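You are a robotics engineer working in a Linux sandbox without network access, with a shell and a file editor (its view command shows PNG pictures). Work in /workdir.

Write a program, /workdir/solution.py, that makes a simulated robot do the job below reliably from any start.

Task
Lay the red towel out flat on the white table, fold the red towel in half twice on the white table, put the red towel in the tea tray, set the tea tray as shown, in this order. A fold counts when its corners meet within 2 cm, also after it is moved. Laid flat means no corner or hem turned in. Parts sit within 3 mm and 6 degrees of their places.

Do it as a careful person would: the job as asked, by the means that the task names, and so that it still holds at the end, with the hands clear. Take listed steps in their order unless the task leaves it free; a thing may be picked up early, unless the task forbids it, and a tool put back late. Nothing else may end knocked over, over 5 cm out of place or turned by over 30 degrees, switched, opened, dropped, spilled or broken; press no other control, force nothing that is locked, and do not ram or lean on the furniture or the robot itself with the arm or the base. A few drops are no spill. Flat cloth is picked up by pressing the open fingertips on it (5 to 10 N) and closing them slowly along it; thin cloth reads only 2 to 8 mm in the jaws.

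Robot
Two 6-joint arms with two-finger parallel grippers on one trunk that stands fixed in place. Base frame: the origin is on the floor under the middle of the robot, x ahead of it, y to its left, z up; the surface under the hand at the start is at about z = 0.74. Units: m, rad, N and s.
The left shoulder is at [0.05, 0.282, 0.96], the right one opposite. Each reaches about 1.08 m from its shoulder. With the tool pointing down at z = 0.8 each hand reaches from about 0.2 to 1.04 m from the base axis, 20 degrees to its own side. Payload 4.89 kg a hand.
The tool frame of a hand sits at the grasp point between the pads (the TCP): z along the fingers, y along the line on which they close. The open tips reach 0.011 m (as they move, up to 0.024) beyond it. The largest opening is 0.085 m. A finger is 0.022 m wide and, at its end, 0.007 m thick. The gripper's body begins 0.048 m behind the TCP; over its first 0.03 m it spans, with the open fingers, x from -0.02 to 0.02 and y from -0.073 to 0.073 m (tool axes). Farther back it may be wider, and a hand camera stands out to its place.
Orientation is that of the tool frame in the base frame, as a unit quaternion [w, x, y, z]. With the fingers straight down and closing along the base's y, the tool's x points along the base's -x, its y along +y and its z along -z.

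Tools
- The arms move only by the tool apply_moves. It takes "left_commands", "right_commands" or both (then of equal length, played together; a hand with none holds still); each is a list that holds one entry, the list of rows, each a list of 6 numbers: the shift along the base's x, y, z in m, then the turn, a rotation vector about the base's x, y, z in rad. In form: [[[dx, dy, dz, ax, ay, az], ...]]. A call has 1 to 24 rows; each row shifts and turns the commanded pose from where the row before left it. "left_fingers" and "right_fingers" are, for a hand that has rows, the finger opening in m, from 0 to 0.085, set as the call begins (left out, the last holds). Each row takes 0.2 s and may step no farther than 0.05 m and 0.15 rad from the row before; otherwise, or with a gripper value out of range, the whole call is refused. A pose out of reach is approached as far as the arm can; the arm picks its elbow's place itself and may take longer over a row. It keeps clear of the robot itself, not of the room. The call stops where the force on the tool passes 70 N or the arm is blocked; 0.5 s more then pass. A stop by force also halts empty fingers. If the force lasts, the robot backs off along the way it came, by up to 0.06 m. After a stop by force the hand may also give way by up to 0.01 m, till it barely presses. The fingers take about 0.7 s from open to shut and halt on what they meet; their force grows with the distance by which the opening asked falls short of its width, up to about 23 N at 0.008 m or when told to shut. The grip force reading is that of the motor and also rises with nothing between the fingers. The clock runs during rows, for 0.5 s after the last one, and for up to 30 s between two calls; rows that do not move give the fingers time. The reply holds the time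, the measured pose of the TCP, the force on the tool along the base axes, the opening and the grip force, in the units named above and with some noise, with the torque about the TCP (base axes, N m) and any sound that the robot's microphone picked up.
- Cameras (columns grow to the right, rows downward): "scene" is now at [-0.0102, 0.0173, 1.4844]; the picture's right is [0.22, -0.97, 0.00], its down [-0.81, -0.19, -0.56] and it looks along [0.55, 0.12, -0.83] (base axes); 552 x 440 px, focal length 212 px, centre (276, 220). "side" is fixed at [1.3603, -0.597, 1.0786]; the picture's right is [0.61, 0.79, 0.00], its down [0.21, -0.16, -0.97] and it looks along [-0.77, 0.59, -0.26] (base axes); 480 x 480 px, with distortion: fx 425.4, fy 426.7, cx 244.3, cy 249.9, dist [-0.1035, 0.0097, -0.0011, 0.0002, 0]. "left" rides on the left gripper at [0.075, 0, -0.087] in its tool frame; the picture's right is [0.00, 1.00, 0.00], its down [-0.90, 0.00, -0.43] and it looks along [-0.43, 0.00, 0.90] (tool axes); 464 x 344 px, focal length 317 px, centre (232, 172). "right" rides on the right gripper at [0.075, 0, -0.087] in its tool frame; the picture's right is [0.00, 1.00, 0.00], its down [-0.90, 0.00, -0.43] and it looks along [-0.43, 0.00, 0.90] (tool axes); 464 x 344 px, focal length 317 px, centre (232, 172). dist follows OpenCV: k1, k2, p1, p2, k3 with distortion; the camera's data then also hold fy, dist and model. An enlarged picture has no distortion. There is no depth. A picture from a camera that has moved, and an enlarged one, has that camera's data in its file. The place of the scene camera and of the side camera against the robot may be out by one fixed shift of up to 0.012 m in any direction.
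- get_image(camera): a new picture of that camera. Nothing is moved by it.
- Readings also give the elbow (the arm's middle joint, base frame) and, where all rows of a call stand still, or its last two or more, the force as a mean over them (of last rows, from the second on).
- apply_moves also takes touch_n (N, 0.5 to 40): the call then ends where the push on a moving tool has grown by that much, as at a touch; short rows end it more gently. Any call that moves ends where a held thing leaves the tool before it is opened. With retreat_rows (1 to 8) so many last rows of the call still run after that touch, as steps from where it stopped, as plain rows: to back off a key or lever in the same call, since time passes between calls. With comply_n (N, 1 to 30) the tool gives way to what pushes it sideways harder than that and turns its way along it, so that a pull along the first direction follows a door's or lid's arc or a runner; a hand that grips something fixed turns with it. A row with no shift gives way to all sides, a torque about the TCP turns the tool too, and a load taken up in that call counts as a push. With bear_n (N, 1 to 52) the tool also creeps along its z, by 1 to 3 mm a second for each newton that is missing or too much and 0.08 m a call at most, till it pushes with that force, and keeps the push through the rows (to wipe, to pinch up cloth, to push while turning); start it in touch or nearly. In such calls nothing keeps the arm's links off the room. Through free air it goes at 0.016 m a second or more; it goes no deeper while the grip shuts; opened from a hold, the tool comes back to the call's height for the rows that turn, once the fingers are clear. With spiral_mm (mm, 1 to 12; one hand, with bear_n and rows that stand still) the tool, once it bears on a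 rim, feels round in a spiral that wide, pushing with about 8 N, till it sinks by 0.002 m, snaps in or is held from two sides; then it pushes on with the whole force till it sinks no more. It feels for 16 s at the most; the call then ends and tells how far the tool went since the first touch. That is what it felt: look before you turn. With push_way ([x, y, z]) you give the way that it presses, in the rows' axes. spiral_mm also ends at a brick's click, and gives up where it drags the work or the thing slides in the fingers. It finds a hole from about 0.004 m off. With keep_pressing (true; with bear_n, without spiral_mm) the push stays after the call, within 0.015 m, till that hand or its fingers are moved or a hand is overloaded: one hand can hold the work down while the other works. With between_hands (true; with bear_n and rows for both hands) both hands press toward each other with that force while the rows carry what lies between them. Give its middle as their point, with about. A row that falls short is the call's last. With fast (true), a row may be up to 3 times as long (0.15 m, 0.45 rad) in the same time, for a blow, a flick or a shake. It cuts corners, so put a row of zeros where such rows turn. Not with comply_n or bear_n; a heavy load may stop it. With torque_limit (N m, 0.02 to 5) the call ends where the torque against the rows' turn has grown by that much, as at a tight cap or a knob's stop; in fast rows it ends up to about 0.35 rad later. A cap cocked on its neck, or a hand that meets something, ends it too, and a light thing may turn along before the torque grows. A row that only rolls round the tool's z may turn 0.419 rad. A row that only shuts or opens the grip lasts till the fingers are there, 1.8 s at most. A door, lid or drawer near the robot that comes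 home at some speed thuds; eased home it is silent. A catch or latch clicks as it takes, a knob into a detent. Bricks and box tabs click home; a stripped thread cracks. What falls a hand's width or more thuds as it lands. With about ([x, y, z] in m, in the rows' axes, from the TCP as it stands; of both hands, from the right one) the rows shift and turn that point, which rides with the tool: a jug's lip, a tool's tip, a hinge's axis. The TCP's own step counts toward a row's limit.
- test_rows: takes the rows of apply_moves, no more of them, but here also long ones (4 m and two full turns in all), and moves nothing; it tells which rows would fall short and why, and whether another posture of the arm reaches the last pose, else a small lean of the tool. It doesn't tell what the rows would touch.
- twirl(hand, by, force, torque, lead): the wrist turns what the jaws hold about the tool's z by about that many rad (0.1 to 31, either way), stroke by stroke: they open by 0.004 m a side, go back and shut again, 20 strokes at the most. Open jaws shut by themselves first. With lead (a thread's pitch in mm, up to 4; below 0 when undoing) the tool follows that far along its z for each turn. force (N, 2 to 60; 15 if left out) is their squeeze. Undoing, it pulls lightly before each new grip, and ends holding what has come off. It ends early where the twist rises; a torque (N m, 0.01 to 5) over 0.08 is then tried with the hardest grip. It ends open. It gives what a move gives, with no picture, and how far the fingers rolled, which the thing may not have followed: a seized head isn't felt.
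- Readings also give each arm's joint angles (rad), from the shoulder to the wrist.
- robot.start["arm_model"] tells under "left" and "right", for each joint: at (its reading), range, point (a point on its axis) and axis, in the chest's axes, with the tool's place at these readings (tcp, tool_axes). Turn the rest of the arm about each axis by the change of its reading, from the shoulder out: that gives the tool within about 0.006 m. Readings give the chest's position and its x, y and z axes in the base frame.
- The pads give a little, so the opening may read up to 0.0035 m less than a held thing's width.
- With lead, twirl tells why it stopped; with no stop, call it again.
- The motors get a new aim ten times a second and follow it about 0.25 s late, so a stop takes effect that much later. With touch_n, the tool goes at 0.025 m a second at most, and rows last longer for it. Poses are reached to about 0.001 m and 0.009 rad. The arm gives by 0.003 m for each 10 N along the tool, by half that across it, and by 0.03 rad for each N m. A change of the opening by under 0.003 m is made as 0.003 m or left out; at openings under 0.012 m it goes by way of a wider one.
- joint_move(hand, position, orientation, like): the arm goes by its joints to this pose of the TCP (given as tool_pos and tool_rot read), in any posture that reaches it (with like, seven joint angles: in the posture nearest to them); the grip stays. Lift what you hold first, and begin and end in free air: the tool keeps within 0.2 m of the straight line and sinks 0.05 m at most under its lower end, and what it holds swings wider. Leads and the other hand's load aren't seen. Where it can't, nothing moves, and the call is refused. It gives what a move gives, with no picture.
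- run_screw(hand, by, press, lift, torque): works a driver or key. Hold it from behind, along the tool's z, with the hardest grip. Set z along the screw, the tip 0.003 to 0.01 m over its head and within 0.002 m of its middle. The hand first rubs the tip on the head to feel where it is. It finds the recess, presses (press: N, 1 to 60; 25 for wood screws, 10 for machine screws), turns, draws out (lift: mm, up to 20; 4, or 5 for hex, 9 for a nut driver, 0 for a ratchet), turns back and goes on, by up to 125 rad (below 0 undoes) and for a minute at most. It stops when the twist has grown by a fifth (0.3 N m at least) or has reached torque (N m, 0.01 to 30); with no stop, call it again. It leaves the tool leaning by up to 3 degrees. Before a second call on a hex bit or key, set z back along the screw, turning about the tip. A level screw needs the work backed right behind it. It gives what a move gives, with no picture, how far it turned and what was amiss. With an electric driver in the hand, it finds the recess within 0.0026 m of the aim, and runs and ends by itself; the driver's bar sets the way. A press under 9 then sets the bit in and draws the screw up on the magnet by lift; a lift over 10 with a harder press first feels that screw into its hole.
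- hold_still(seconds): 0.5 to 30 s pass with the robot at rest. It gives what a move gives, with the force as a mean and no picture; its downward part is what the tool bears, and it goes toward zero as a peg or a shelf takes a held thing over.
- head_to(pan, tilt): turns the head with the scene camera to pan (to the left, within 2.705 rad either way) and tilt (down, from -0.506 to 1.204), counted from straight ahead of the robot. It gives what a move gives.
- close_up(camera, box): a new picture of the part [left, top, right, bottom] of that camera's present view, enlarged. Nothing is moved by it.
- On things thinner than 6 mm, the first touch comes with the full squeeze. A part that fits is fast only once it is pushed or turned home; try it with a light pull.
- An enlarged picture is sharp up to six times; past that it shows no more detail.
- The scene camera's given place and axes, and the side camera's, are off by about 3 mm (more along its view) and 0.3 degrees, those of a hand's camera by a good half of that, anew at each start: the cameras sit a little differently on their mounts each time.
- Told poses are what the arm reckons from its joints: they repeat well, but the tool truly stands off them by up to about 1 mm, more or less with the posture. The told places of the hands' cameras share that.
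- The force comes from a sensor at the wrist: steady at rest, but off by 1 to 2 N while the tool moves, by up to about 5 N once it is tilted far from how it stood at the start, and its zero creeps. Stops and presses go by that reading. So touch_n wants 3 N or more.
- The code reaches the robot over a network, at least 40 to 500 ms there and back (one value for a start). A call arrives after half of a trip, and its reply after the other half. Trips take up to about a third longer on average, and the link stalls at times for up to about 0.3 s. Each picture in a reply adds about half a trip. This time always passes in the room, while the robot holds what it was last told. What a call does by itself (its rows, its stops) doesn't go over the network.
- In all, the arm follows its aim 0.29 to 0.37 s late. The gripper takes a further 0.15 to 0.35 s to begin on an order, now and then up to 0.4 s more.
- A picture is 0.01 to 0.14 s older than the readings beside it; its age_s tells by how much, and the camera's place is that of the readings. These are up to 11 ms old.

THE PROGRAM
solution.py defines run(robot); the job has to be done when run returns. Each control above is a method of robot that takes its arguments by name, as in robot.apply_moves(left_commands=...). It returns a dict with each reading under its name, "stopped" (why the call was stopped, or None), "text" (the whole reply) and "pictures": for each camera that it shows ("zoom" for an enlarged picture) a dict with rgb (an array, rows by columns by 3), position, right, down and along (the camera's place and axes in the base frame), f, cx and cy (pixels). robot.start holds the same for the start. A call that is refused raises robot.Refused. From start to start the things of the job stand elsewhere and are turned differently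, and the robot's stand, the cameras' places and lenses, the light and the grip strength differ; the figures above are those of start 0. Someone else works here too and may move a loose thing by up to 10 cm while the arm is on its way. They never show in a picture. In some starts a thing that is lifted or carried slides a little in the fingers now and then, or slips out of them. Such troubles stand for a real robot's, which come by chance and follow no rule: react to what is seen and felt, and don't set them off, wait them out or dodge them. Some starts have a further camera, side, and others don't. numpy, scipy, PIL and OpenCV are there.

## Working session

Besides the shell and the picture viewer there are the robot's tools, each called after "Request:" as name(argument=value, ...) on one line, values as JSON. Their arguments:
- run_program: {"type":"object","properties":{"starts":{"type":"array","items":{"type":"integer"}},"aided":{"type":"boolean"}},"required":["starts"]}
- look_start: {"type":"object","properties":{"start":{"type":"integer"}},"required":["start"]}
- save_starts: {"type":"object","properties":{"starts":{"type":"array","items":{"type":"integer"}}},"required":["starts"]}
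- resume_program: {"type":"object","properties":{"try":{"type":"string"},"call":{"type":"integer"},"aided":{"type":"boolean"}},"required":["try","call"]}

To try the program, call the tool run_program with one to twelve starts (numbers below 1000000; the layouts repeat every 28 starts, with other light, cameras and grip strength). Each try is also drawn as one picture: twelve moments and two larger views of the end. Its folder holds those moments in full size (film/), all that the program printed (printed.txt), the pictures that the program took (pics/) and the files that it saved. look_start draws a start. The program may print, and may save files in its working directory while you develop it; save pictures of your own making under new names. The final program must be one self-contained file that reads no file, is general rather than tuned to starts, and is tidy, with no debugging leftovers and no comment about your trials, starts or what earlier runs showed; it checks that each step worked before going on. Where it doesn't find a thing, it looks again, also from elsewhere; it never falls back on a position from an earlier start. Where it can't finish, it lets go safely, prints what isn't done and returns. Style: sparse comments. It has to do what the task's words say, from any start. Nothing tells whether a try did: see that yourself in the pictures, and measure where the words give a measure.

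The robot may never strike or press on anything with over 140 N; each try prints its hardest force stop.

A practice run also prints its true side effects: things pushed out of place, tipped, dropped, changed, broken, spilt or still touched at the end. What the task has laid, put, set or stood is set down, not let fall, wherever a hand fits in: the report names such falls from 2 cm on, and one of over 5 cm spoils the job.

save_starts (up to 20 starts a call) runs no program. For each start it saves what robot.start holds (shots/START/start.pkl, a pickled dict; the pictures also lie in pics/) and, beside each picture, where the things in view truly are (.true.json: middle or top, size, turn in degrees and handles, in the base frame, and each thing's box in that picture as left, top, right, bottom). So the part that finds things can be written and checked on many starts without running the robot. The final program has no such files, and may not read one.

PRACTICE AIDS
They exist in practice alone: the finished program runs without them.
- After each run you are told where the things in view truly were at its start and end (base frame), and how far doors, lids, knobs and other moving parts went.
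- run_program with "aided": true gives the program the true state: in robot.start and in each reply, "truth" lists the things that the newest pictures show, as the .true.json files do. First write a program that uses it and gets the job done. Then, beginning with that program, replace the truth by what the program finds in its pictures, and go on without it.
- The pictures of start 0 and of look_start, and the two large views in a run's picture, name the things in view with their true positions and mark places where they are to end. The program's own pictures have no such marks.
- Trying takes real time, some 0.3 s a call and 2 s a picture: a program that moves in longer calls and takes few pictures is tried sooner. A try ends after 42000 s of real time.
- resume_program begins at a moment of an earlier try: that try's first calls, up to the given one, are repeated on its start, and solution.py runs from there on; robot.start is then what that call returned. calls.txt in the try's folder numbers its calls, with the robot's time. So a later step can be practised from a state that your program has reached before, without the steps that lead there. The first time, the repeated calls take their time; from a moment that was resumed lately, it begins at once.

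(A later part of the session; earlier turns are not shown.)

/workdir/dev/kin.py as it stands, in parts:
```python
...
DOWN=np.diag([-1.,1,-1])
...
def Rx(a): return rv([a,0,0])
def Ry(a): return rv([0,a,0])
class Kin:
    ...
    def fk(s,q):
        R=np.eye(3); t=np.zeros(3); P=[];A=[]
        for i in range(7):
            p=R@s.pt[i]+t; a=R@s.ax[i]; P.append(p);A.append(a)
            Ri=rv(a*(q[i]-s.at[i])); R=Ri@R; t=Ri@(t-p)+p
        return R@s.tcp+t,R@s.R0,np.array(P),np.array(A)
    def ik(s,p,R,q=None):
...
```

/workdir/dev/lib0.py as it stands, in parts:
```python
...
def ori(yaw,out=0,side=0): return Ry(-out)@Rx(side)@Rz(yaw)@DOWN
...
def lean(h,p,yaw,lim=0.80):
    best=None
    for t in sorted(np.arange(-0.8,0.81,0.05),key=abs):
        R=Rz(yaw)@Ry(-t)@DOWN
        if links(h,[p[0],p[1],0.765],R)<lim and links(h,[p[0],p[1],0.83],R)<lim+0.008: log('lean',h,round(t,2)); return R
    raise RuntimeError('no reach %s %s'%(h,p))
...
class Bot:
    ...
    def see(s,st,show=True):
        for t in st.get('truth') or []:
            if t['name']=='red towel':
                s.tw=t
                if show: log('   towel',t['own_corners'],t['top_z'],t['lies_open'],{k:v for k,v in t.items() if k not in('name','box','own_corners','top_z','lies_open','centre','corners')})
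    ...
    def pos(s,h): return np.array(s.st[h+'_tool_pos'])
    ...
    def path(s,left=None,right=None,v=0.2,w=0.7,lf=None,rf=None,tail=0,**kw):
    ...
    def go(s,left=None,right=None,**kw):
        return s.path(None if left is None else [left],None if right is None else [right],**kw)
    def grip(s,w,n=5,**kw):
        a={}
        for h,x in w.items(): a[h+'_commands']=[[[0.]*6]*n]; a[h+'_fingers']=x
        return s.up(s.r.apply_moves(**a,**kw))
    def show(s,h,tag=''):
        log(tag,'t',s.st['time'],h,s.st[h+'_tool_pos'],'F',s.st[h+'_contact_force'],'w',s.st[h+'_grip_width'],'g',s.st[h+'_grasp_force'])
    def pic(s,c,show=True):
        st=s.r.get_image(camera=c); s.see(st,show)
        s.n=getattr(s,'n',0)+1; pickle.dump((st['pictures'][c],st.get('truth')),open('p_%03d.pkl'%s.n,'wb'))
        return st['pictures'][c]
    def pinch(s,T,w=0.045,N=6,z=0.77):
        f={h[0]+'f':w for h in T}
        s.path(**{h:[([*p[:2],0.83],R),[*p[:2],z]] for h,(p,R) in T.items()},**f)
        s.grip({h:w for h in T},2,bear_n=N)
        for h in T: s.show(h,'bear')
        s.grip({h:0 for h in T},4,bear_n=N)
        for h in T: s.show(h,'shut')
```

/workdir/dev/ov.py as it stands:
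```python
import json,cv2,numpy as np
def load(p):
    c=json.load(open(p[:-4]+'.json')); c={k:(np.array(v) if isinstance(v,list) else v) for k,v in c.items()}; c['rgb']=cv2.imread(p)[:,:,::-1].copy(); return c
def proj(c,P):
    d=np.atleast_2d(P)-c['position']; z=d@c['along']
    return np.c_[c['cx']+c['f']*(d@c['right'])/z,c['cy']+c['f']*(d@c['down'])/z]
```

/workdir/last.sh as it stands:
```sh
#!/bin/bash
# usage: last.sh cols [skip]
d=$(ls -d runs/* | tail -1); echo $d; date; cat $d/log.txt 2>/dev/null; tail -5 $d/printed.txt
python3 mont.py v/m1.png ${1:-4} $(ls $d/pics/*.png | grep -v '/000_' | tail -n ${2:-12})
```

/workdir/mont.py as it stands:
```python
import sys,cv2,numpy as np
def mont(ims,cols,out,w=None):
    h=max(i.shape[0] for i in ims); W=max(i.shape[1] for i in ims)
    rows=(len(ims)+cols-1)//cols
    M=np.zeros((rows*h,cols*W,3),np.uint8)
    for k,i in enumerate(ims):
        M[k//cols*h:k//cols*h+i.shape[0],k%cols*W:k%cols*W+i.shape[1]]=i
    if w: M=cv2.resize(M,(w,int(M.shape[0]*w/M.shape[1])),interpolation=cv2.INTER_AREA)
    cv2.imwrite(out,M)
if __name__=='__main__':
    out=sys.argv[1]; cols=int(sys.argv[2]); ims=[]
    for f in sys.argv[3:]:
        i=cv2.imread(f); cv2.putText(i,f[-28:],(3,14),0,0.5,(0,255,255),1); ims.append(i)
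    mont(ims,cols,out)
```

View /workdir/v/m1.png

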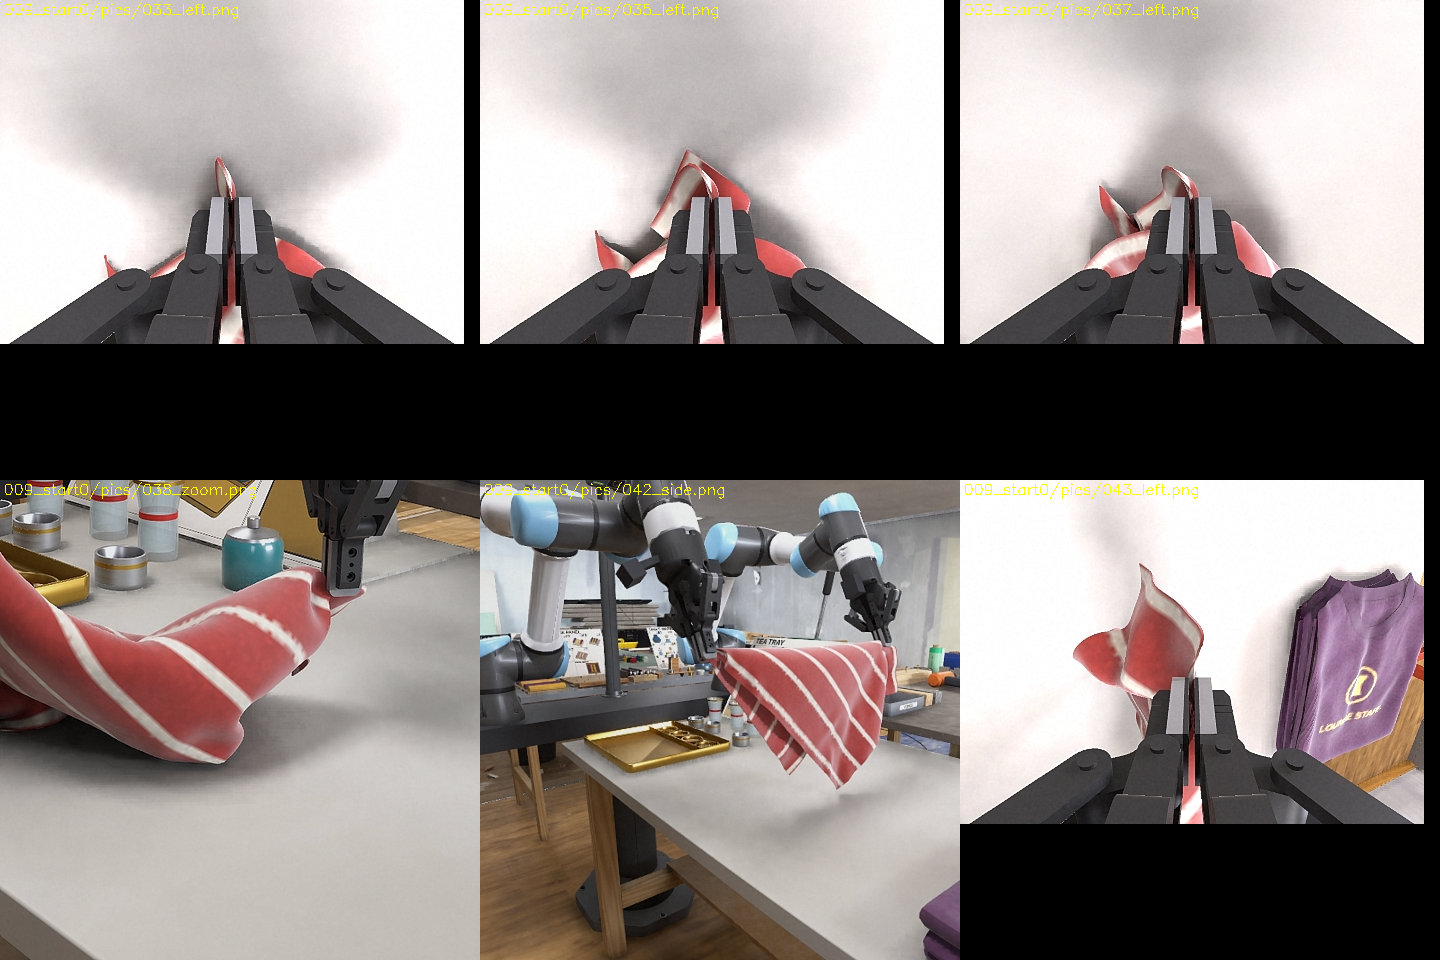

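```bash
cd /workdir; tail -4 runs/009_start0/calls.txt; sed -i 's/s.grip({h:w for h in T},2,bear_n=N)/s.grip({h:w for h in T},5,bear_n=N)/; s/s.grip({h:0 for h in T},4,bear_n=N)/s.grip({h:0.0 for h in T},4,bear_n=N)/' dev/lib0.py; cat > dev/e4.py <<'E'
def run(robot):
    b=Bot(robot)
    b.path(left=[([0.90,0.13,1.06],ori(-1.57,0.45)),([0.82,0.13,1.0],ori(-1.57,0.3)),([0.69,0.13,0.86],ori(-1.57,0.0))],right=[([0.90,-0.32,1.06],ori(1.57,0.45)),([0.82,-0.32,1.0],ori(1.57,0.3)),([0.69,-0.32,0.86],ori(1.57,0.))],v=0.12)
    b.pic('side')
    b.go(left=[0.72,0.10,0.80]); b.grip({'left':0.04},3)
    b.path(left=[[0.72,0.10,0.9],([0.74,0.0,1.05],ori(-2.6,0.0))])
    b.pic('side');b.pic('left')
    c=b.c(0); u=np.array([-1,-0.15]); u/=np.linalg.norm(u)
    p=c[:2]+0.025*u
    R=lean('left',p,np.arctan2(u[1],u[0])%(2*np.pi)-2*np.pi+0.3)
    b.pinch({'left':(p,R)})
    b.pic('left')
    b.path(left=[[*b.pos('left')[:2]-[0.02,0],0.9],([0.86,0.08,1.08],ori(-1.2,0.45))],right=[([0.75,-0.29,0.95],ori(1.4,0.2)),([0.86,-0.25,1.08],ori(1.2,0.45))])
    b.pic('side')
    for k in range(6):
        b.go(left=b.pos('left')+[0,0.012,0],tail=2); b.show('right');b.show('left')
        if abs(b.st['right_contact_force'][1]-b.st['left_contact_force'][1])>4: break
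    b.pic('side');b.pic('scene')
E
cat dev/lib0.py dev/e4.py > solution.py
```

```text
31 42.2 s apply_moves
32 44.4 s apply_moves
33 44.6 s get_image
34 44.8 s get_image
```

Request:
resume_program(try="runs/009_start0", call=34, aided=true)

```text
start 0: the program ran to its end; ended at 80 s after 21 calls; force stops 0; side effects: tt towel is still touched; picture: runs/010_start0/film.png
truly, at the start (base frame, m): red towel middle [0.93, -0.049, 0.768], its own corners [[0.955, -0.044, 0.741], [1.036, -0.049, 0.741], [0.87, -0.022, 0.755], [0.772, -0.105, 0.743]], 17% lying open; white table top [0.87, 0.085, 0.74], turned 0.0 degrees; tea tray top [0.395, -0.138, 0.744], turned 0.0 degrees; glass holder middle [0.287, 0.107, 0.755], turned 26.0 degrees; gold-rimmed tea glass middle [0.281, 0.184, 0.78], turned -85.0 degrees; glass holder middle [0.367, 0.111, 0.755], turned -7.0 degrees; gold-rimmed tea glass middle [0.378, 0.196, 0.78], turned -30.0 degrees; glass holder middle [0.515, 0.098, 0.755], turned 3.0 degrees; gold-rimmed tea glass middle [0.469, 0.184, 0.78], turned 67.0 degrees; sugar shaker middle [0.591, 0.19, 0.772], turned -4.0 degrees; tea tray leaflet middle [0.44, 0.344, 0.873], turned 0.0 degrees; tea tray middle [0.395, -0.095, 0.752], turned 0.0 degrees; upholstery button middle [0.52, 0.5, 0.806], turned 90.0 degrees; button press lever middle [0.375, 0.582, 1.125], turned to -0.0 degrees (shut 0.0, open 80.0); upholstery button middle [0.52, 0.545, 0.806], turned 90.0 degrees; button press ram middle [0.36, 0.55, 0.896], slid to 0.0 (shut 0.0, open 0.042)
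truly, at the end (base frame, m): red towel middle [0.864, -0.033, 0.953], its own corners [[0.848, 0.182, 1.042], [0.895, 0.163, 0.828], [0.889, -0.239, 0.792], [0.867, -0.262, 1.057]], 12% lying open; white table top [0.87, 0.085, 0.74], turned 0.0 degrees; tea tray top [0.395, -0.138, 0.744], turned 0.0 degrees; glass holder middle [0.287, 0.107, 0.755], turned 26.0 degrees; gold-rimmed tea glass middle [0.281, 0.184, 0.78], turned -85.0 degrees; glass holder middle [0.367, 0.111, 0.755], turned -7.0 degrees; gold-rimmed tea glass middle [0.378, 0.196, 0.78], turned -30.0 degrees; glass holder middle [0.515, 0.098, 0.755], turned 3.0 degrees; gold-rimmed tea glass middle [0.469, 0.184, 0.78], turned 67.0 degrees; sugar shaker middle [0.591, 0.19, 0.772], turned -4.0 degrees
truly, parts that move: button press lever turns from 0 (shut) to 80 (open) degrees: -0 at the start, -0 to -0 on the way, -0 at the end; button press ram slides from 0 (shut) to 42 (open) mm: 0 at the start, 0 to 0 on the way, 0 at the end
```

```bash
cd /workdir; ./last.sh 4 7
```

```text
runs/010_start0
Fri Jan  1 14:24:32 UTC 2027
[  96]    towel [[0.85, -0.015, 0.741], [0.686, 0.173, 0.741], [0.782, -0.124, 0.744], [0.691, -0.332, 0.837]] 0.855 0.36 {}
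[ 124]    towel [[0.856, -0.017, 0.741], [0.643, 0.128, 0.741], [0.791, -0.137, 0.743], [0.69, -0.333, 0.837]] 0.85 0.43 {}
[ 125]    towel [[0.856, -0.017, 0.741], [0.643, 0.128, 0.741], [0.791, -0.137, 0.743], [0.691, -0.333, 0.837]] 0.85 0.43 {}
[ 125] lean left 0.0
[ 141] bear t 60.3 left [0.8323, -0.0203, 0.7635] F [-1.4, 0.6, 6.6] w 0.0456 g 1.2
[ 171] shut t 66.7 left [0.8323, -0.0206, 0.766] F [-1.9, 0.8, 6.8] w 0.0032 g 3.7
[ 172]    towel [[0.876, 0.0, 0.748], [0.659, 0.135, 0.741], [0.793, -0.136, 0.742], [0.69, -0.333, 0.837]] 0.85 0.42 {}
[ 193]    towel [[0.86, 0.13, 1.056], [0.898, 0.102, 0.819], [0.91, -0.271, 0.797], [0.867, -0.263, 1.057]] 1.073 0.21 {}
[ 200]  t 72.6 right [0.8605, -0.2507, 1.0794] F [0.0, -1.2, 0.9] w 0.0024 g 22.5
[ 200]  t 72.6 left [0.8593, 0.0925, 1.0767] F [-0.7, 0.2, 0.1] w 0.0032 g 3.1
[ 207]  t 74.0 right [0.8605, -0.2507, 1.0794] F [0.0, -1.4, 1.2] w 0.0024 g 22.7
[ 207]  t 74.0 left [0.8598, 0.1045, 1.0763] F [-0.8, 0.2, -0.1] w 0.0032 g 3.0
[ 213]  t 75.5 right [0.8605, -0.2505, 1.0794] F [0.0, -0.9, 0.9] w 0.0024 g 22.8
[ 213]  t 75.5 left [0.8592, 0.116, 1.0769] F [-0.4, 0.6, 0.2] w 0.0032 g 2.9
[ 219]  t 76.9 right [0.8605, -0.2506, 1.0794] F [-0.4, -0.6, 0.8] w 0.0024 g 22.8
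[ 219]  t 76.9 left [0.8595, 0.1288, 1.0762] F [-0.3, -0.3, -0.2] w 0.0032 g 3.1
[ 226]  t 78.3 right [0.8605, -0.2503, 1.0794] F [0.1, -0.2, 1.0] w 0.0024 g 22.6
[ 226]  t 78.3 left [0.8595, 0.1406, 1.0762] F [-0.2, -0.8, 0.3] w 0.0032 g 3.5
[ 231]  t 79.7 right [0.8603, -0.2491, 1.0792] F [-0.2, 2.9, 0.5] w 0.0024 g 22.6
[ 231]  t 79.7 left [0.859, 0.152, 1.0759] F [-0.8, -3.0, 0.3] w 0.0032 g 3.3
[ 233]    towel [[0.848, 0.182, 1.042], [0.898, 0.164, 0.828], [0.893, -0.237, 0.793], [0.867, -0.262, 1.057]] 1.072 0.12 {}
[ 234]    towel [[0.848, 0.182, 1.042], [0.898, 0.164, 0.828], [0.888, -0.238, 0.792], [0.867, -0.262, 1.057]] 1.072 0.12 {}
```

View /workdir/v/m1.png

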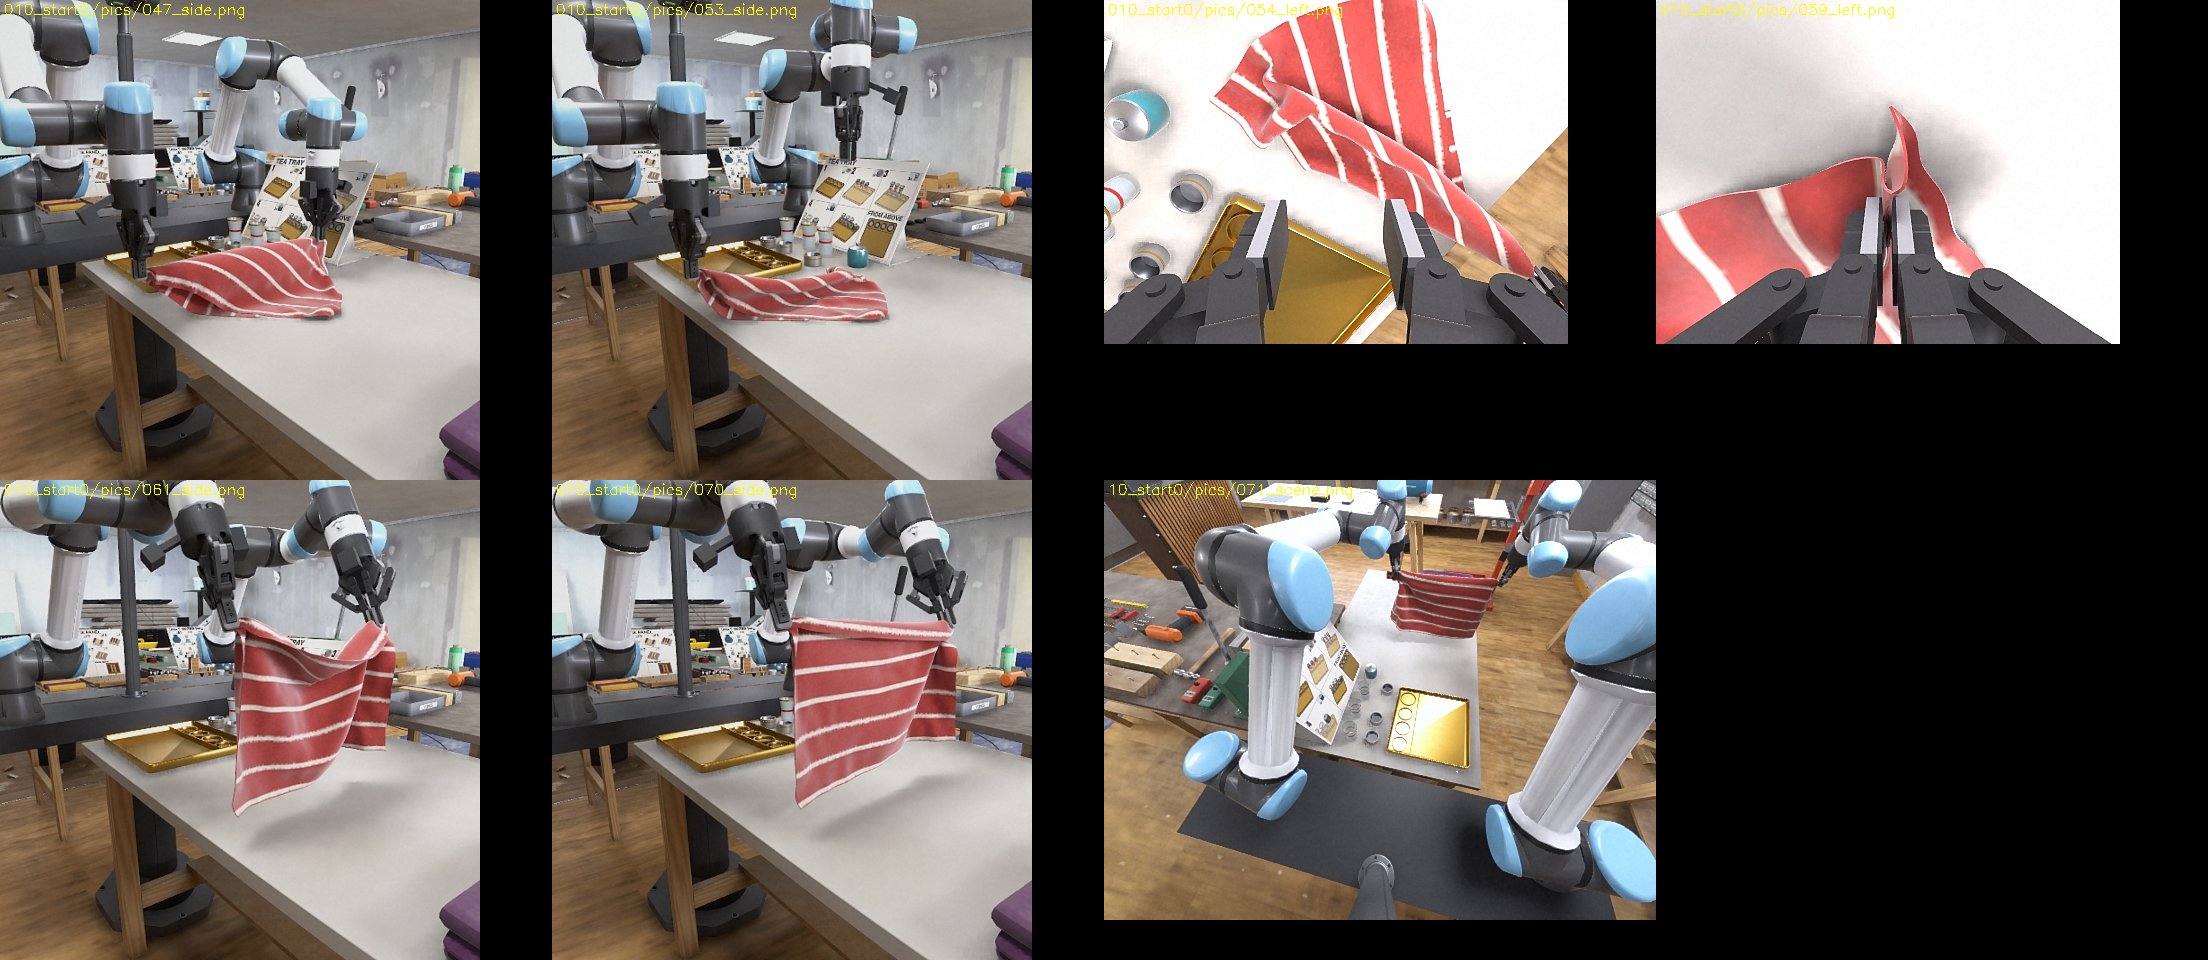

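```bash
cd /workdir; tail -2 runs/010_start0/calls.txt; python3 - <<'E'
s=open('dev/lib0.py').read()
s=s.replace("""        for h in T: s.show(h,'shut')
""","""        for h in T: s.show(h,'shut')
        if min(s.st[h+'_grasp_force'] for h in T)<12:
            s.grip({h:0.0 for h in T},2)
            for h in T: s.show(h,'again')
""")
open('dev/lib0.py','w').write(s)
E
cat > dev/e4.py <<'E'
def run(robot):
    b=Bot(robot)
    yl,yr=0.155,-0.240
    P=[(1.02,1.07,0.75),(0.96,1.02,0.6),(0.86,0.91,0.35),(0.76,0.81,0.1),(0.70,0.77,0.0)]
    b.path(left=[([x,yl,z],ori(-0.8,t,0.0)) for x,z,t in P[:1]],right=[([x,yr,z],ori(0.8,t)) for x,z,t in P[:1]],v=0.12,lf=0.0)
    b.show('left');b.pic('side')
    b.path(left=[([x,yl,z],ori(-0.8,t,0.25)) for x,z,t in P[1:]],right=[([x,yr,z],ori(0.8,t)) for x,z,t in P[1:]],v=0.12)
    b.pic('side');b.show('left');b.show('right')
    b.grip({'left':0.045,'right':0.045},4)
    b.pic('side')
    b.path(left=[b.pos('left')+[0,0,0.1],([0.6,0.25,1.15],ori(0))],right=[b.pos('right')+[0,0,0.1],([0.76,-0.05,1.14],ori(0,-0.2))],rf=0.085)
    b.pic('side');b.pic('right');b.pic('scene')
E
cat dev/lib0.py dev/e4.py > solution.py
```

```text
54 79.9 s get_image
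55 80.1 s get_image
```

Request:
resume_program(try="runs/010_start0", call=55, aided=true)

```text
start 0: the program ran to its end; ended at 95 s after 10 calls; force stops 0; side effects: none; picture: runs/011_start0/film.png
truly, at the start (base frame, m): red towel middle [0.93, -0.049, 0.768], its own corners [[0.955, -0.044, 0.741], [1.036, -0.049, 0.741], [0.87, -0.022, 0.755], [0.772, -0.105, 0.743]], 17% lying open; white table top [0.87, 0.085, 0.74], turned 0.0 degrees; tea tray top [0.395, -0.138, 0.744], turned 0.0 degrees; glass holder middle [0.287, 0.107, 0.755], turned 26.0 degrees; gold-rimmed tea glass middle [0.281, 0.184, 0.78], turned -85.0 degrees; glass holder middle [0.367, 0.111, 0.755], turned -7.0 degrees; gold-rimmed tea glass middle [0.378, 0.196, 0.78], turned -30.0 degrees; glass holder middle [0.515, 0.098, 0.755], turned 3.0 degrees; gold-rimmed tea glass middle [0.469, 0.184, 0.78], turned 67.0 degrees; sugar shaker middle [0.591, 0.19, 0.772], turned -4.0 degrees; tea tray leaflet middle [0.44, 0.344, 0.873], turned 0.0 degrees; tea tray middle [0.395, -0.095, 0.752], turned 0.0 degrees; upholstery button middle [0.52, 0.5, 0.806], turned 90.0 degrees; button press lever middle [0.375, 0.582, 1.125], turned to -0.0 degrees (shut 0.0, open 80.0); upholstery button middle [0.52, 0.545, 0.806], turned 90.0 degrees; button press ram middle [0.36, 0.55, 0.896], slid to 0.0 (shut 0.0, open 0.042)
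truly, at the end (base frame, m): red towel middle [0.795, -0.026, 0.744], its own corners [[0.691, 0.17, 0.741], [0.893, 0.21, 0.746], [0.959, -0.235, 0.747], [0.687, -0.245, 0.748]], 77% lying open; white table top [0.87, 0.085, 0.74], turned 0.0 degrees; tea tray top [0.395, -0.138, 0.744], turned 0.0 degrees; glass holder middle [0.287, 0.107, 0.755], turned 26.0 degrees; gold-rimmed tea glass middle [0.281, 0.184, 0.78], turned -85.0 degrees; glass holder middle [0.367, 0.111, 0.755], turned -7.0 degrees; gold-rimmed tea glass middle [0.378, 0.196, 0.78], turned -30.0 degrees; glass holder middle [0.515, 0.098, 0.755], turned 3.0 degrees; gold-rimmed tea glass middle [0.469, 0.184, 0.78], turned 67.0 degrees; sugar shaker middle [0.591, 0.19, 0.772], turned -4.0 degrees; tea tray leaflet middle [0.44, 0.344, 0.873], turned 0.0 degrees; button press lever middle [0.375, 0.582, 1.125], turned to -0.0 degrees (shut 0.0, open 80.0); upholstery button middle [0.52, 0.5, 0.806], turned 90.0 degrees
truly, parts that move: button press lever turns from 0 (shut) to 80 (open) degrees: -0 at the start, -0 to -0 on the way, -0 at the end; button press ram slides from 0 (shut) to 42 (open) mm: 0 at the start, 0 to 0 on the way, 0 at the end
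```

```bash
cd /workdir; ./last.sh 3 6
```

```text
runs/011_start0
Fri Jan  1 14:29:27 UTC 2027
[ 161]  t 82.4 left [1.0201, 0.1546, 1.0713] F [-1.5, -2.7, 0.2] w 0.0036 g 3.8
[ 163]    towel [[1.016, 0.173, 1.026], [1.065, 0.18, 0.83], [1.075, -0.23, 0.793], [1.029, -0.251, 1.048]] 1.074 0.12 {}
[ 190]    towel [[0.692, 0.167, 0.742], [0.895, 0.21, 0.746], [0.96, -0.235, 0.747], [0.692, -0.25, 0.747]] 0.769 0.73 {}
[ 190]  t 87.7 left [0.7004, 0.1552, 0.7715] F [1.0, -4.1, 3.0] w 0.004 g 5.0
[ 190]  t 87.7 right [0.7003, -0.2398, 0.7702] F [0.5, 5.0, 0.1] w 0.0024 g 22.6
[ 203]    towel [[0.691, 0.17, 0.741], [0.893, 0.21, 0.746], [0.959, -0.235, 0.747], [0.69, -0.244, 0.754]] 0.769 0.77 {}
[ 203] FAR right [ 0.76 -0.05  1.14] 0.8464947643524808
[ 208]   OFF right [-0.006 -0.02  -0.027] 0.8464947643524808
[ 208]    towel [[0.691, 0.17, 0.741], [0.893, 0.21, 0.746], [0.959, -0.235, 0.747], [0.687, -0.245, 0.748]] 0.769 0.77 {}
[ 209]    towel [[0.691, 0.17, 0.741], [0.893, 0.21, 0.746], [0.959, -0.235, 0.747], [0.687, -0.245, 0.748]] 0.769 0.77 {}
[ 209]    towel [[0.691, 0.17, 0.741], [0.893, 0.21, 0.746], [0.959, -0.235, 0.747], [0.687, -0.245, 0.748]] 0.769 0.77 {}
```

View /workdir/v/m1.png

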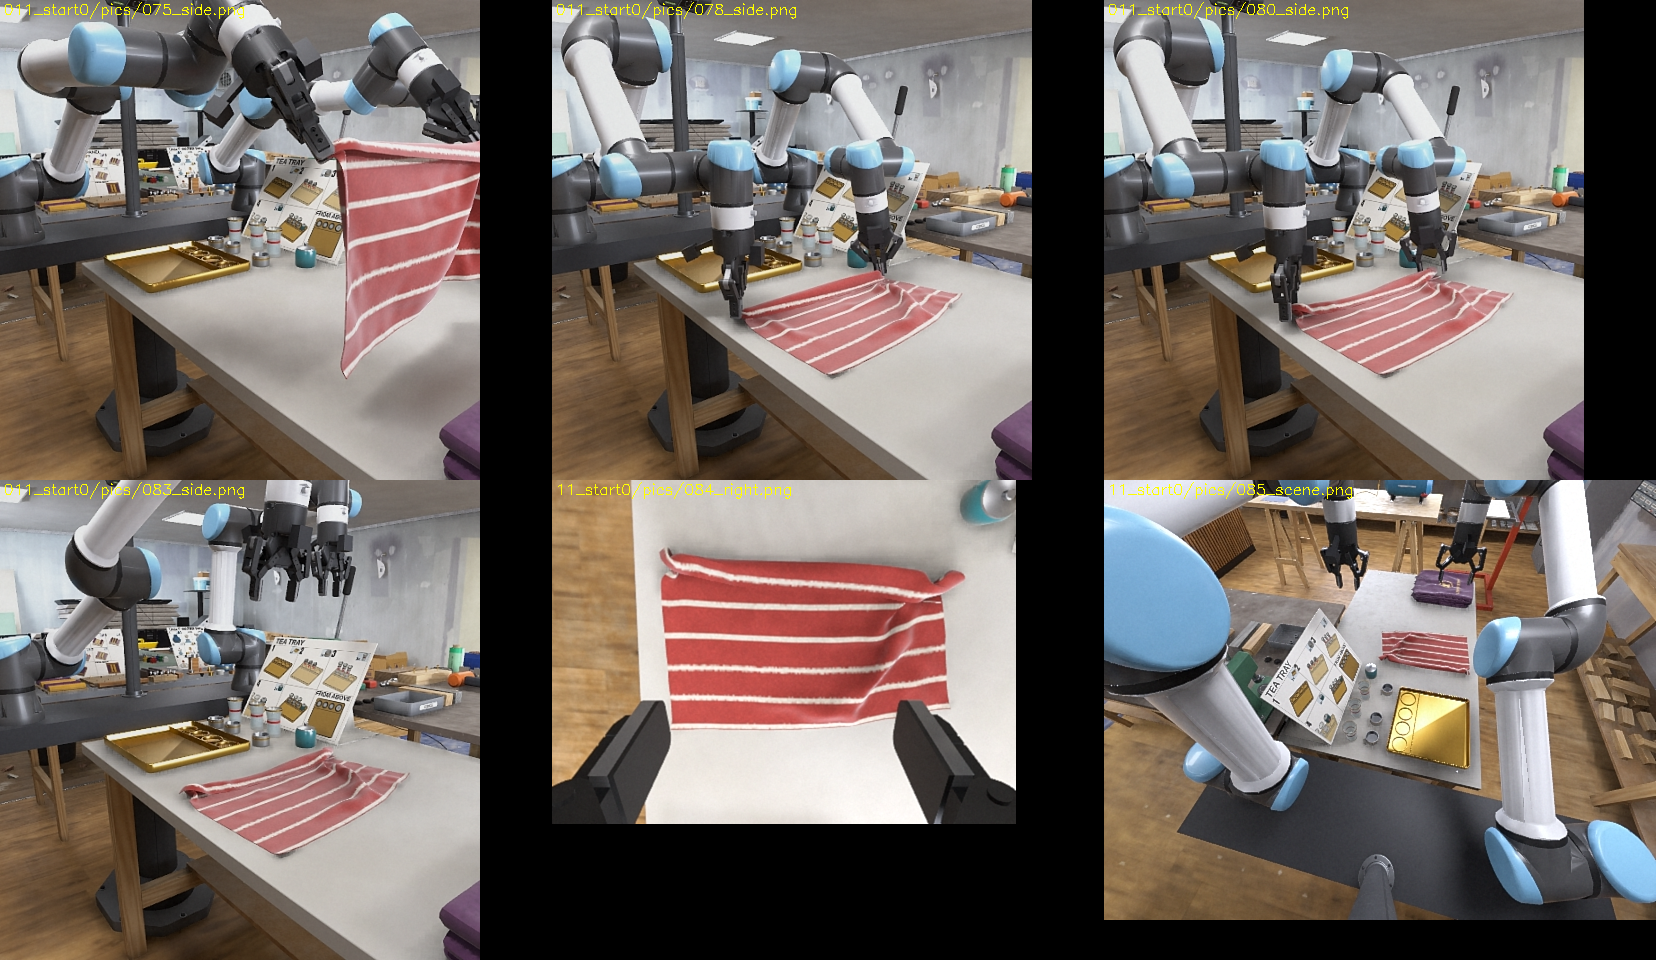

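```bash
cd /workdir; python3 - <<'E'
import sys; sys.path.insert(0,'dev')
from ov import *
def ray(c,u,v):
    x=(u-c['cx'])/c['f']; y=(v-c['cy'])/c.get('fy',c['f'])
    if 'dist' in c:
        x,y=cv2.undistortPoints(np.array([[[x,y]]]),np.eye(3),np.array(c['dist'],float))[0,0]
    d=c['along']+x*c['right']+y*c['down']; return c['position'],d/np.linalg.norm(d)
def tri(rs):
    A=sum(np.eye(3)-np.outer(d,d) for p,d in rs); b=sum((np.eye(3)-np.outer(d,d))@p for p,d in rs); return np.linalg.solve(A,b)
z=load('runs/003_start0/pics/001_zoom.png'); s=load('runs/003_start0/pics/000_side.png'); l=load('runs/003_start0/pics/000_left.png')
print('top far',tri([ray(z,843-552,504-480),ray(s,378,644-480)]))
print('top near',tri([ray(z,670-552,765-480),ray(s,273,636-480)]))
print('bot far',tri([ray(z,968-552,665-480),ray(l,232,128)]))
E
cat > dev/reach.py <<'E'
import sys,pickle; sys.path.insert(0,'dev')
from kin import *
d=pickle.load(open('shots/0/start.pkl','rb'))
K={h:Kin(d['arm_model'][h],np.array([0,0,0.96])) for h in('left','right')}
def leaf(dy=0,x1=0.66):
    return np.array([[x,0.2475+dy+u*0.185,0.74+u*0.265] for x in np.linspace(0.23,x1,30) for u in np.linspace(0,1,15)])
def seg(P,a,b):
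    d=b-a; t=np.clip((P-a)@d/(d@d),0,1); return np.linalg.norm(P-a-t[:,None]*d,axis=1).min()
def clear(k,q,L):
    t,R,P,A=k.fk(q)
    sh=P[1]; el=P[3]; n=P[5]-P[4]; n/=np.linalg.norm(n); eo=el+n*0.131
    return min(seg(L,sh,eo)-0.05,seg(L,el+0.02*n,el+0.14*n)-0.058,seg(L,el,P[4])-0.04,seg(L,P[4]-0.02*n,P[5])-0.042,seg(L,P[5],P[5]+A[5]*0.11)-0.042,seg(L,P[6]-R[:,2]*0.12,t-R[:,2]*0.06)-0.045)
if __name__=='__main__':
    h='left'
    for tilt,side in ((0,0),(0,0.3),(0.35,0),(0.35,0.3),(0.6,0),(-0.3,0),(-0.3,-0.2)):
        print(h,'out',tilt,'side',side)
        for x in np.arange(1.02,0.65,-0.06):
            row='%.2f '%x
            for y in np.arange(0.24,0.0,-0.04):
                R=Ry(-tilt)@Rx(side)@DOWN
                q,ok=K[h].ik(np.array([x,y,0.765]),R)
                row+=('%5d'%(1000*min(clear(K[h],q,leaf()),0.3)) if ok else '    .')
            print(row)
    print('     '+''.join('%5d'%round(100*y) for y in np.arange(0.24,0.0,-0.04)))
E
python3 dev/reach.py
```

```text
top far [0.65621172 0.40612338 1.00999228]
top near [0.23058568 0.39932012 1.0146859 ]
bot far [0.63707246 0.24984675 0.77562759]
left out 0 side 0
1.02     .    .    .    .    .    .
0.96    12    .    .    .    .    .
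0.90    35   57   77   92   91   78
0.84    32   58   83  108  127  129
0.78     2   31   61   91  123  144
0.72    -8   20   49   79  109  140
0.66    -9   19   48   78  108  139
left out 0 side 0.3
1.02     .    .    .    .    .    .
0.96     .    .    .    .    .    .
0.90    70   90   90   83    .    .
0.84    75  101  125  129  130  129
0.78    51   83  115  143  146  148
0.72    40   70  101  132  158  161
0.66    23   55   88  121  157  172
left out 0.35 side 0
1.02     4   21   25    .    .    .
0.96    14   38   60   81   97   95
0.90     6   33   59   86  112  129
0.84   -25    0   29   60   92  124
0.78   -31   -5   22   52   83  114
0.72   -31   -6   21   51   82  113
0.66   -31   -7   20   50   81  112
left out 0.35 side 0.3
1.02    20    .    .    .    .    .
0.96    52   74   94   94   83    .
0.90    51   78  105  128  131  132
0.84    21   52   84  116  145  148
0.78    13   43   74  106  138  161
0.72    12   42   74  106  138  171
0.66    11   42   73  106  138  172
left out 0.6 side 0
1.02    -7   14   35   55   64    .
0.96   -11   13   39   64   89  112
0.90   -31   -2   18   46   76  107
0.84   -39  -30   -4   26   57   89
0.78   -39  -32   -4   25   56   88
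0.72   -40  -33   -5   24   56   88
0.66   -40  -34   -6   24   55   87
left out -0.3 side 0
1.02     .    .    .    .    .    .
0.96     .    .    .    .    .    .
0.90     .    .    .    .    .    .
0.84    43   61   79   78    .    .
0.78    44   68   92  116  125  126
0.72    21   49   78  108  139  143
0.66     2   31   60   90  121  153
left out -0.3 side -0.2
1.02     .    .    .    .    .    .
0.96     .    .    .    .    .    .
0.90     .    .    .    .    .    .
0.84    26   37   55   74   80   76
0.78    21   37   59   84  108  124
0.72    -4   13   39   67   96  126
0.66   -25   -6   21   49   79  109
        24   20   16   12    8    4
```

```bash
cd /workdir; cat >> dev/lib0.py <<'E'
    def top(s,x=0.74,y=-0.05):
        s.path(left=[s.pos('left')*[1,1,0]+[0,0,max(0.87,s.pos('left')[2])],([0.6,0.27,1.12],ori(0))],right=[s.pos('right')*[1,1,0]+[0,0,max(0.87,s.pos('right')[2])],([x,y,1.10],ori(0,-0.1))],v=0.25,w=0.74)
        s.grip({'right':0.085},2)
        return s.pic('right')
    def zoom(s,c,P,half=40):
        cam=s.r.start['pictures'].get(c) if c=='side' and 'pictures' in s.r.start else None
        cam=dict(position=np.array([1.3603,-0.597,1.0786]),right=np.array([0.6082,0.7938,0]),down=np.array([0.2062,-0.158,-0.9657]),along=np.array([-0.7665,0.5873,-0.2598]),f=425,cx=244,cy=250)
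        d=np.array(P)-cam['position']; z=d@cam['along']; u=cam['cx']+cam['f']*(d@cam['right'])/z; v=cam['cy']+cam['f']*(d@cam['down'])/z
        u=np.clip(u,half,480-half); v=np.clip(v,half,480-half)
        s.see(s.r.close_up(camera='side',box=[int(u-half),int(v-half),int(u+half),int(v+half)]))
E
cat > dev/e4.py <<'E'
def run(robot):
    b=Bot(robot)
    yl,yr=0.150,-0.240
    P=[(0.68,1.08,0.1),(0.72,1.02,0.1),(0.82,0.91,0.2),(0.92,0.82,0.35),(0.98,0.785,0.45)]
    b.path(left=[([x,yl,z],ori(-1.2,t,0.15)) for x,z,t in P],right=[([x,yr,z],ori(1.2,t)) for x,z,t in P],v=0.12,lf=0.0)
    b.pic('side');b.show('left');b.show('right')
    b.grip({'left':0.045,'right':0.045},4)
    b.top(); b.pic('side')
E
cat dev/lib0.py dev/e4.py > solution.py
```

```text
(no output)
```

Request:
resume_program(try="runs/010_start0", call=55, aided=true)

```text
start 0: the program ran to its end; ended at 98 s after 8 calls; force stops 0; side effects: none; picture: runs/012_start0/film.png
truly, at the start (base frame, m): red towel middle [0.93, -0.049, 0.768], its own corners [[0.955, -0.044, 0.741], [1.036, -0.049, 0.741], [0.87, -0.022, 0.755], [0.772, -0.105, 0.743]], 17% lying open; white table top [0.87, 0.085, 0.74], turned 0.0 degrees; tea tray top [0.395, -0.138, 0.744], turned 0.0 degrees; glass holder middle [0.287, 0.107, 0.755], turned 26.0 degrees; gold-rimmed tea glass middle [0.281, 0.184, 0.78], turned -85.0 degrees; glass holder middle [0.367, 0.111, 0.755], turned -7.0 degrees; gold-rimmed tea glass middle [0.378, 0.196, 0.78], turned -30.0 degrees; glass holder middle [0.515, 0.098, 0.755], turned 3.0 degrees; gold-rimmed tea glass middle [0.469, 0.184, 0.78], turned 67.0 degrees; sugar shaker middle [0.591, 0.19, 0.772], turned -4.0 degrees; tea tray leaflet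 middle [0.44, 0.344, 0.873], turned 0.0 degrees; tea tray middle [0.395, -0.095, 0.752], turned 0.0 degrees; upholstery button middle [0.52, 0.5, 0.806], turned 90.0 degrees; button press lever middle [0.375, 0.582, 1.125], turned to -0.0 degrees (shut 0.0, open 80.0); upholstery button middle [0.52, 0.545, 0.806], turned 90.0 degrees; button press ram middle [0.36, 0.55, 0.896], slid to 0.0 (shut 0.0, open 0.042)
truly, at the end (base frame, m): red towel middle [0.9, -0.028, 0.744], its own corners [[0.985, 0.183, 0.744], [0.815, 0.197, 0.741], [0.737, -0.241, 0.741], [1.038, -0.239, 0.75]], 82% lying open; white table top [0.87, 0.085, 0.74], turned 0.0 degrees; tea tray top [0.395, -0.138, 0.744], turned 0.0 degrees; glass holder middle [0.287, 0.107, 0.755], turned 26.0 degrees; gold-rimmed tea glass middle [0.281, 0.184, 0.78], turned -85.0 degrees; glass holder middle [0.367, 0.111, 0.755], turned -7.0 degrees; gold-rimmed tea glass middle [0.378, 0.196, 0.78], turned -30.0 degrees; glass holder middle [0.515, 0.098, 0.755], turned 3.0 degrees; gold-rimmed tea glass middle [0.469, 0.184, 0.78], turned 67.0 degrees; sugar shaker middle [0.591, 0.19, 0.772], turned -4.0 degrees; tea tray leaflet middle [0.44, 0.344, 0.873], turned 0.0 degrees; button press lever middle [0.375, 0.582, 1.125], turned to -0.0 degrees (shut 0.0, open 80.0); upholstery button middle [0.52, 0.5, 0.806], turned 90.0 degrees; upholstery button middle [0.52, 0.545, 0.806], turned 90.0 degrees; button press ram middle [0.36, 0.55, 0.896], slid to 0.0 (shut 0.0, open 0.042); fixings tray middle [0.66, 0.57, 0.82], turned 90.0 degrees
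truly, parts that move: button press lever turns from 0 (shut) to 80 (open) degrees: -0 at the start, -0 to -0 on the way, -0 at the end; button press ram slides from 0 (shut) to 42 (open) mm: 0 at the start, 0 to 0 on the way, 0 at the end
```

```bash
cd /workdir; ./last.sh 3 3; tail -1 $(ls -d runs/* | tail -1)/calls.txt
```

```text
runs/012_start0
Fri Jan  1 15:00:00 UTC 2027
[  32]    towel [[0.97, 0.186, 0.754], [0.815, 0.197, 0.741], [0.737, -0.241, 0.741], [0.986, -0.253, 0.763]] 0.781 0.75 {}
[  32]  t 87.4 left [0.9813, 0.1503, 0.786] F [-1.4, 0.8, 0.1] w 0.0032 g 2.9
[  32]  t 87.4 right [0.9796, -0.2403, 0.7855] F [0.3, 0.3, 0.7] w 0.0024 g 22.6
[  47]    towel [[0.985, 0.183, 0.744], [0.815, 0.197, 0.741], [0.737, -0.241, 0.741], [1.038, -0.239, 0.75]] 0.769 0.82 {}
[  48]    towel [[0.985, 0.183, 0.744], [0.815, 0.197, 0.741], [0.737, -0.241, 0.741], [1.038, -0.239, 0.75]] 0.769 0.82 {}
63 97.3 s get_image
```

View /workdir/v/m1.png

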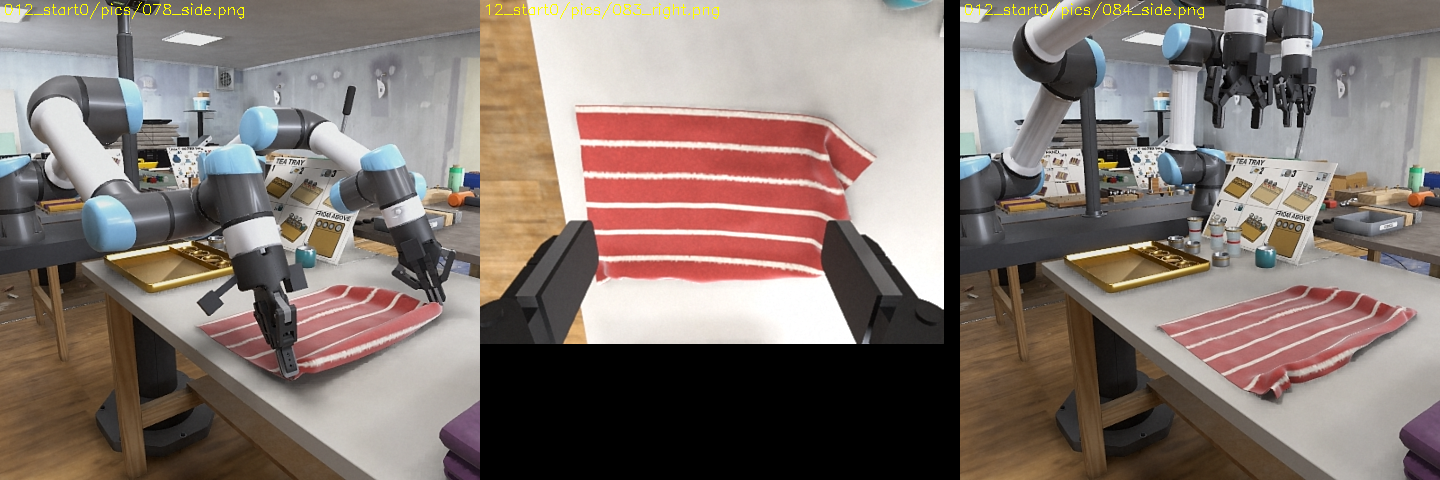

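```bash
cd /workdir; cat > dev/e5.py <<'E'
def run(robot):
    b=Bot(robot); b.pic('right')
    c2=b.c(2)[:2]; c1=b.c(1)[:2]
    b.go(right=([0.75,-0.22,0.9],ori(0)),left=([0.8,0.17,0.95],ori(-1.57,0,0.2)),rf=0.03,lf=0.03)
    b.pinch({'right':(c2+[0.013,0.024],ori(0)),'left':(c1+[0,-0.025],ori(-1.57,0,0.2))},w=0.03,N=5)
    b.pic('right');b.pic('left')
    yl,yr=0.160,-0.228
    b.path(left=[([0.80,0.16,0.85],ori(-1.2,0,0.2)),([0.9,yl,1.02],ori(-0.8,0.4,0.1)),([1.0,yl,1.07],ori(-0.8,0.75,0.1))],right=[([0.78,yr,0.85],ori(0,0.1)),([0.9,yr,1.02],ori(0,0.5)),([1.0,yr,1.07],ori(0,0.75))],v=0.15,tail=2)
    b.pic('side');b.show('left');b.show('right')
    P=[(0.96,1.02,0.6),(0.86,0.91,0.45),(0.76,0.81,0.2),(0.69,0.772,0.0)]
    b.path(left=[([x,yl,z],ori(-0.8,t,0.0)@Ry(0.25)) for x,z,t in P],right=[([x,yr,z],ori(0,t)) for x,z,t in P],v=0.12)
    b.pic('side');b.show('left');b.show('right');b.pic('right');b.pic('left')
    b.grip({'left':0.0,'right':0.0},4,bear_n=3);b.show('left');b.show('right')
    b.grip({'left':0.035,'right':0.035},5,bear_n=3);b.show('left');b.show('right')
    b.pic('right');b.pic('left')
    b.top(); b.pic('side')
E
cat dev/lib0.py dev/e5.py > solution.py
```

```text
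(no output)
```

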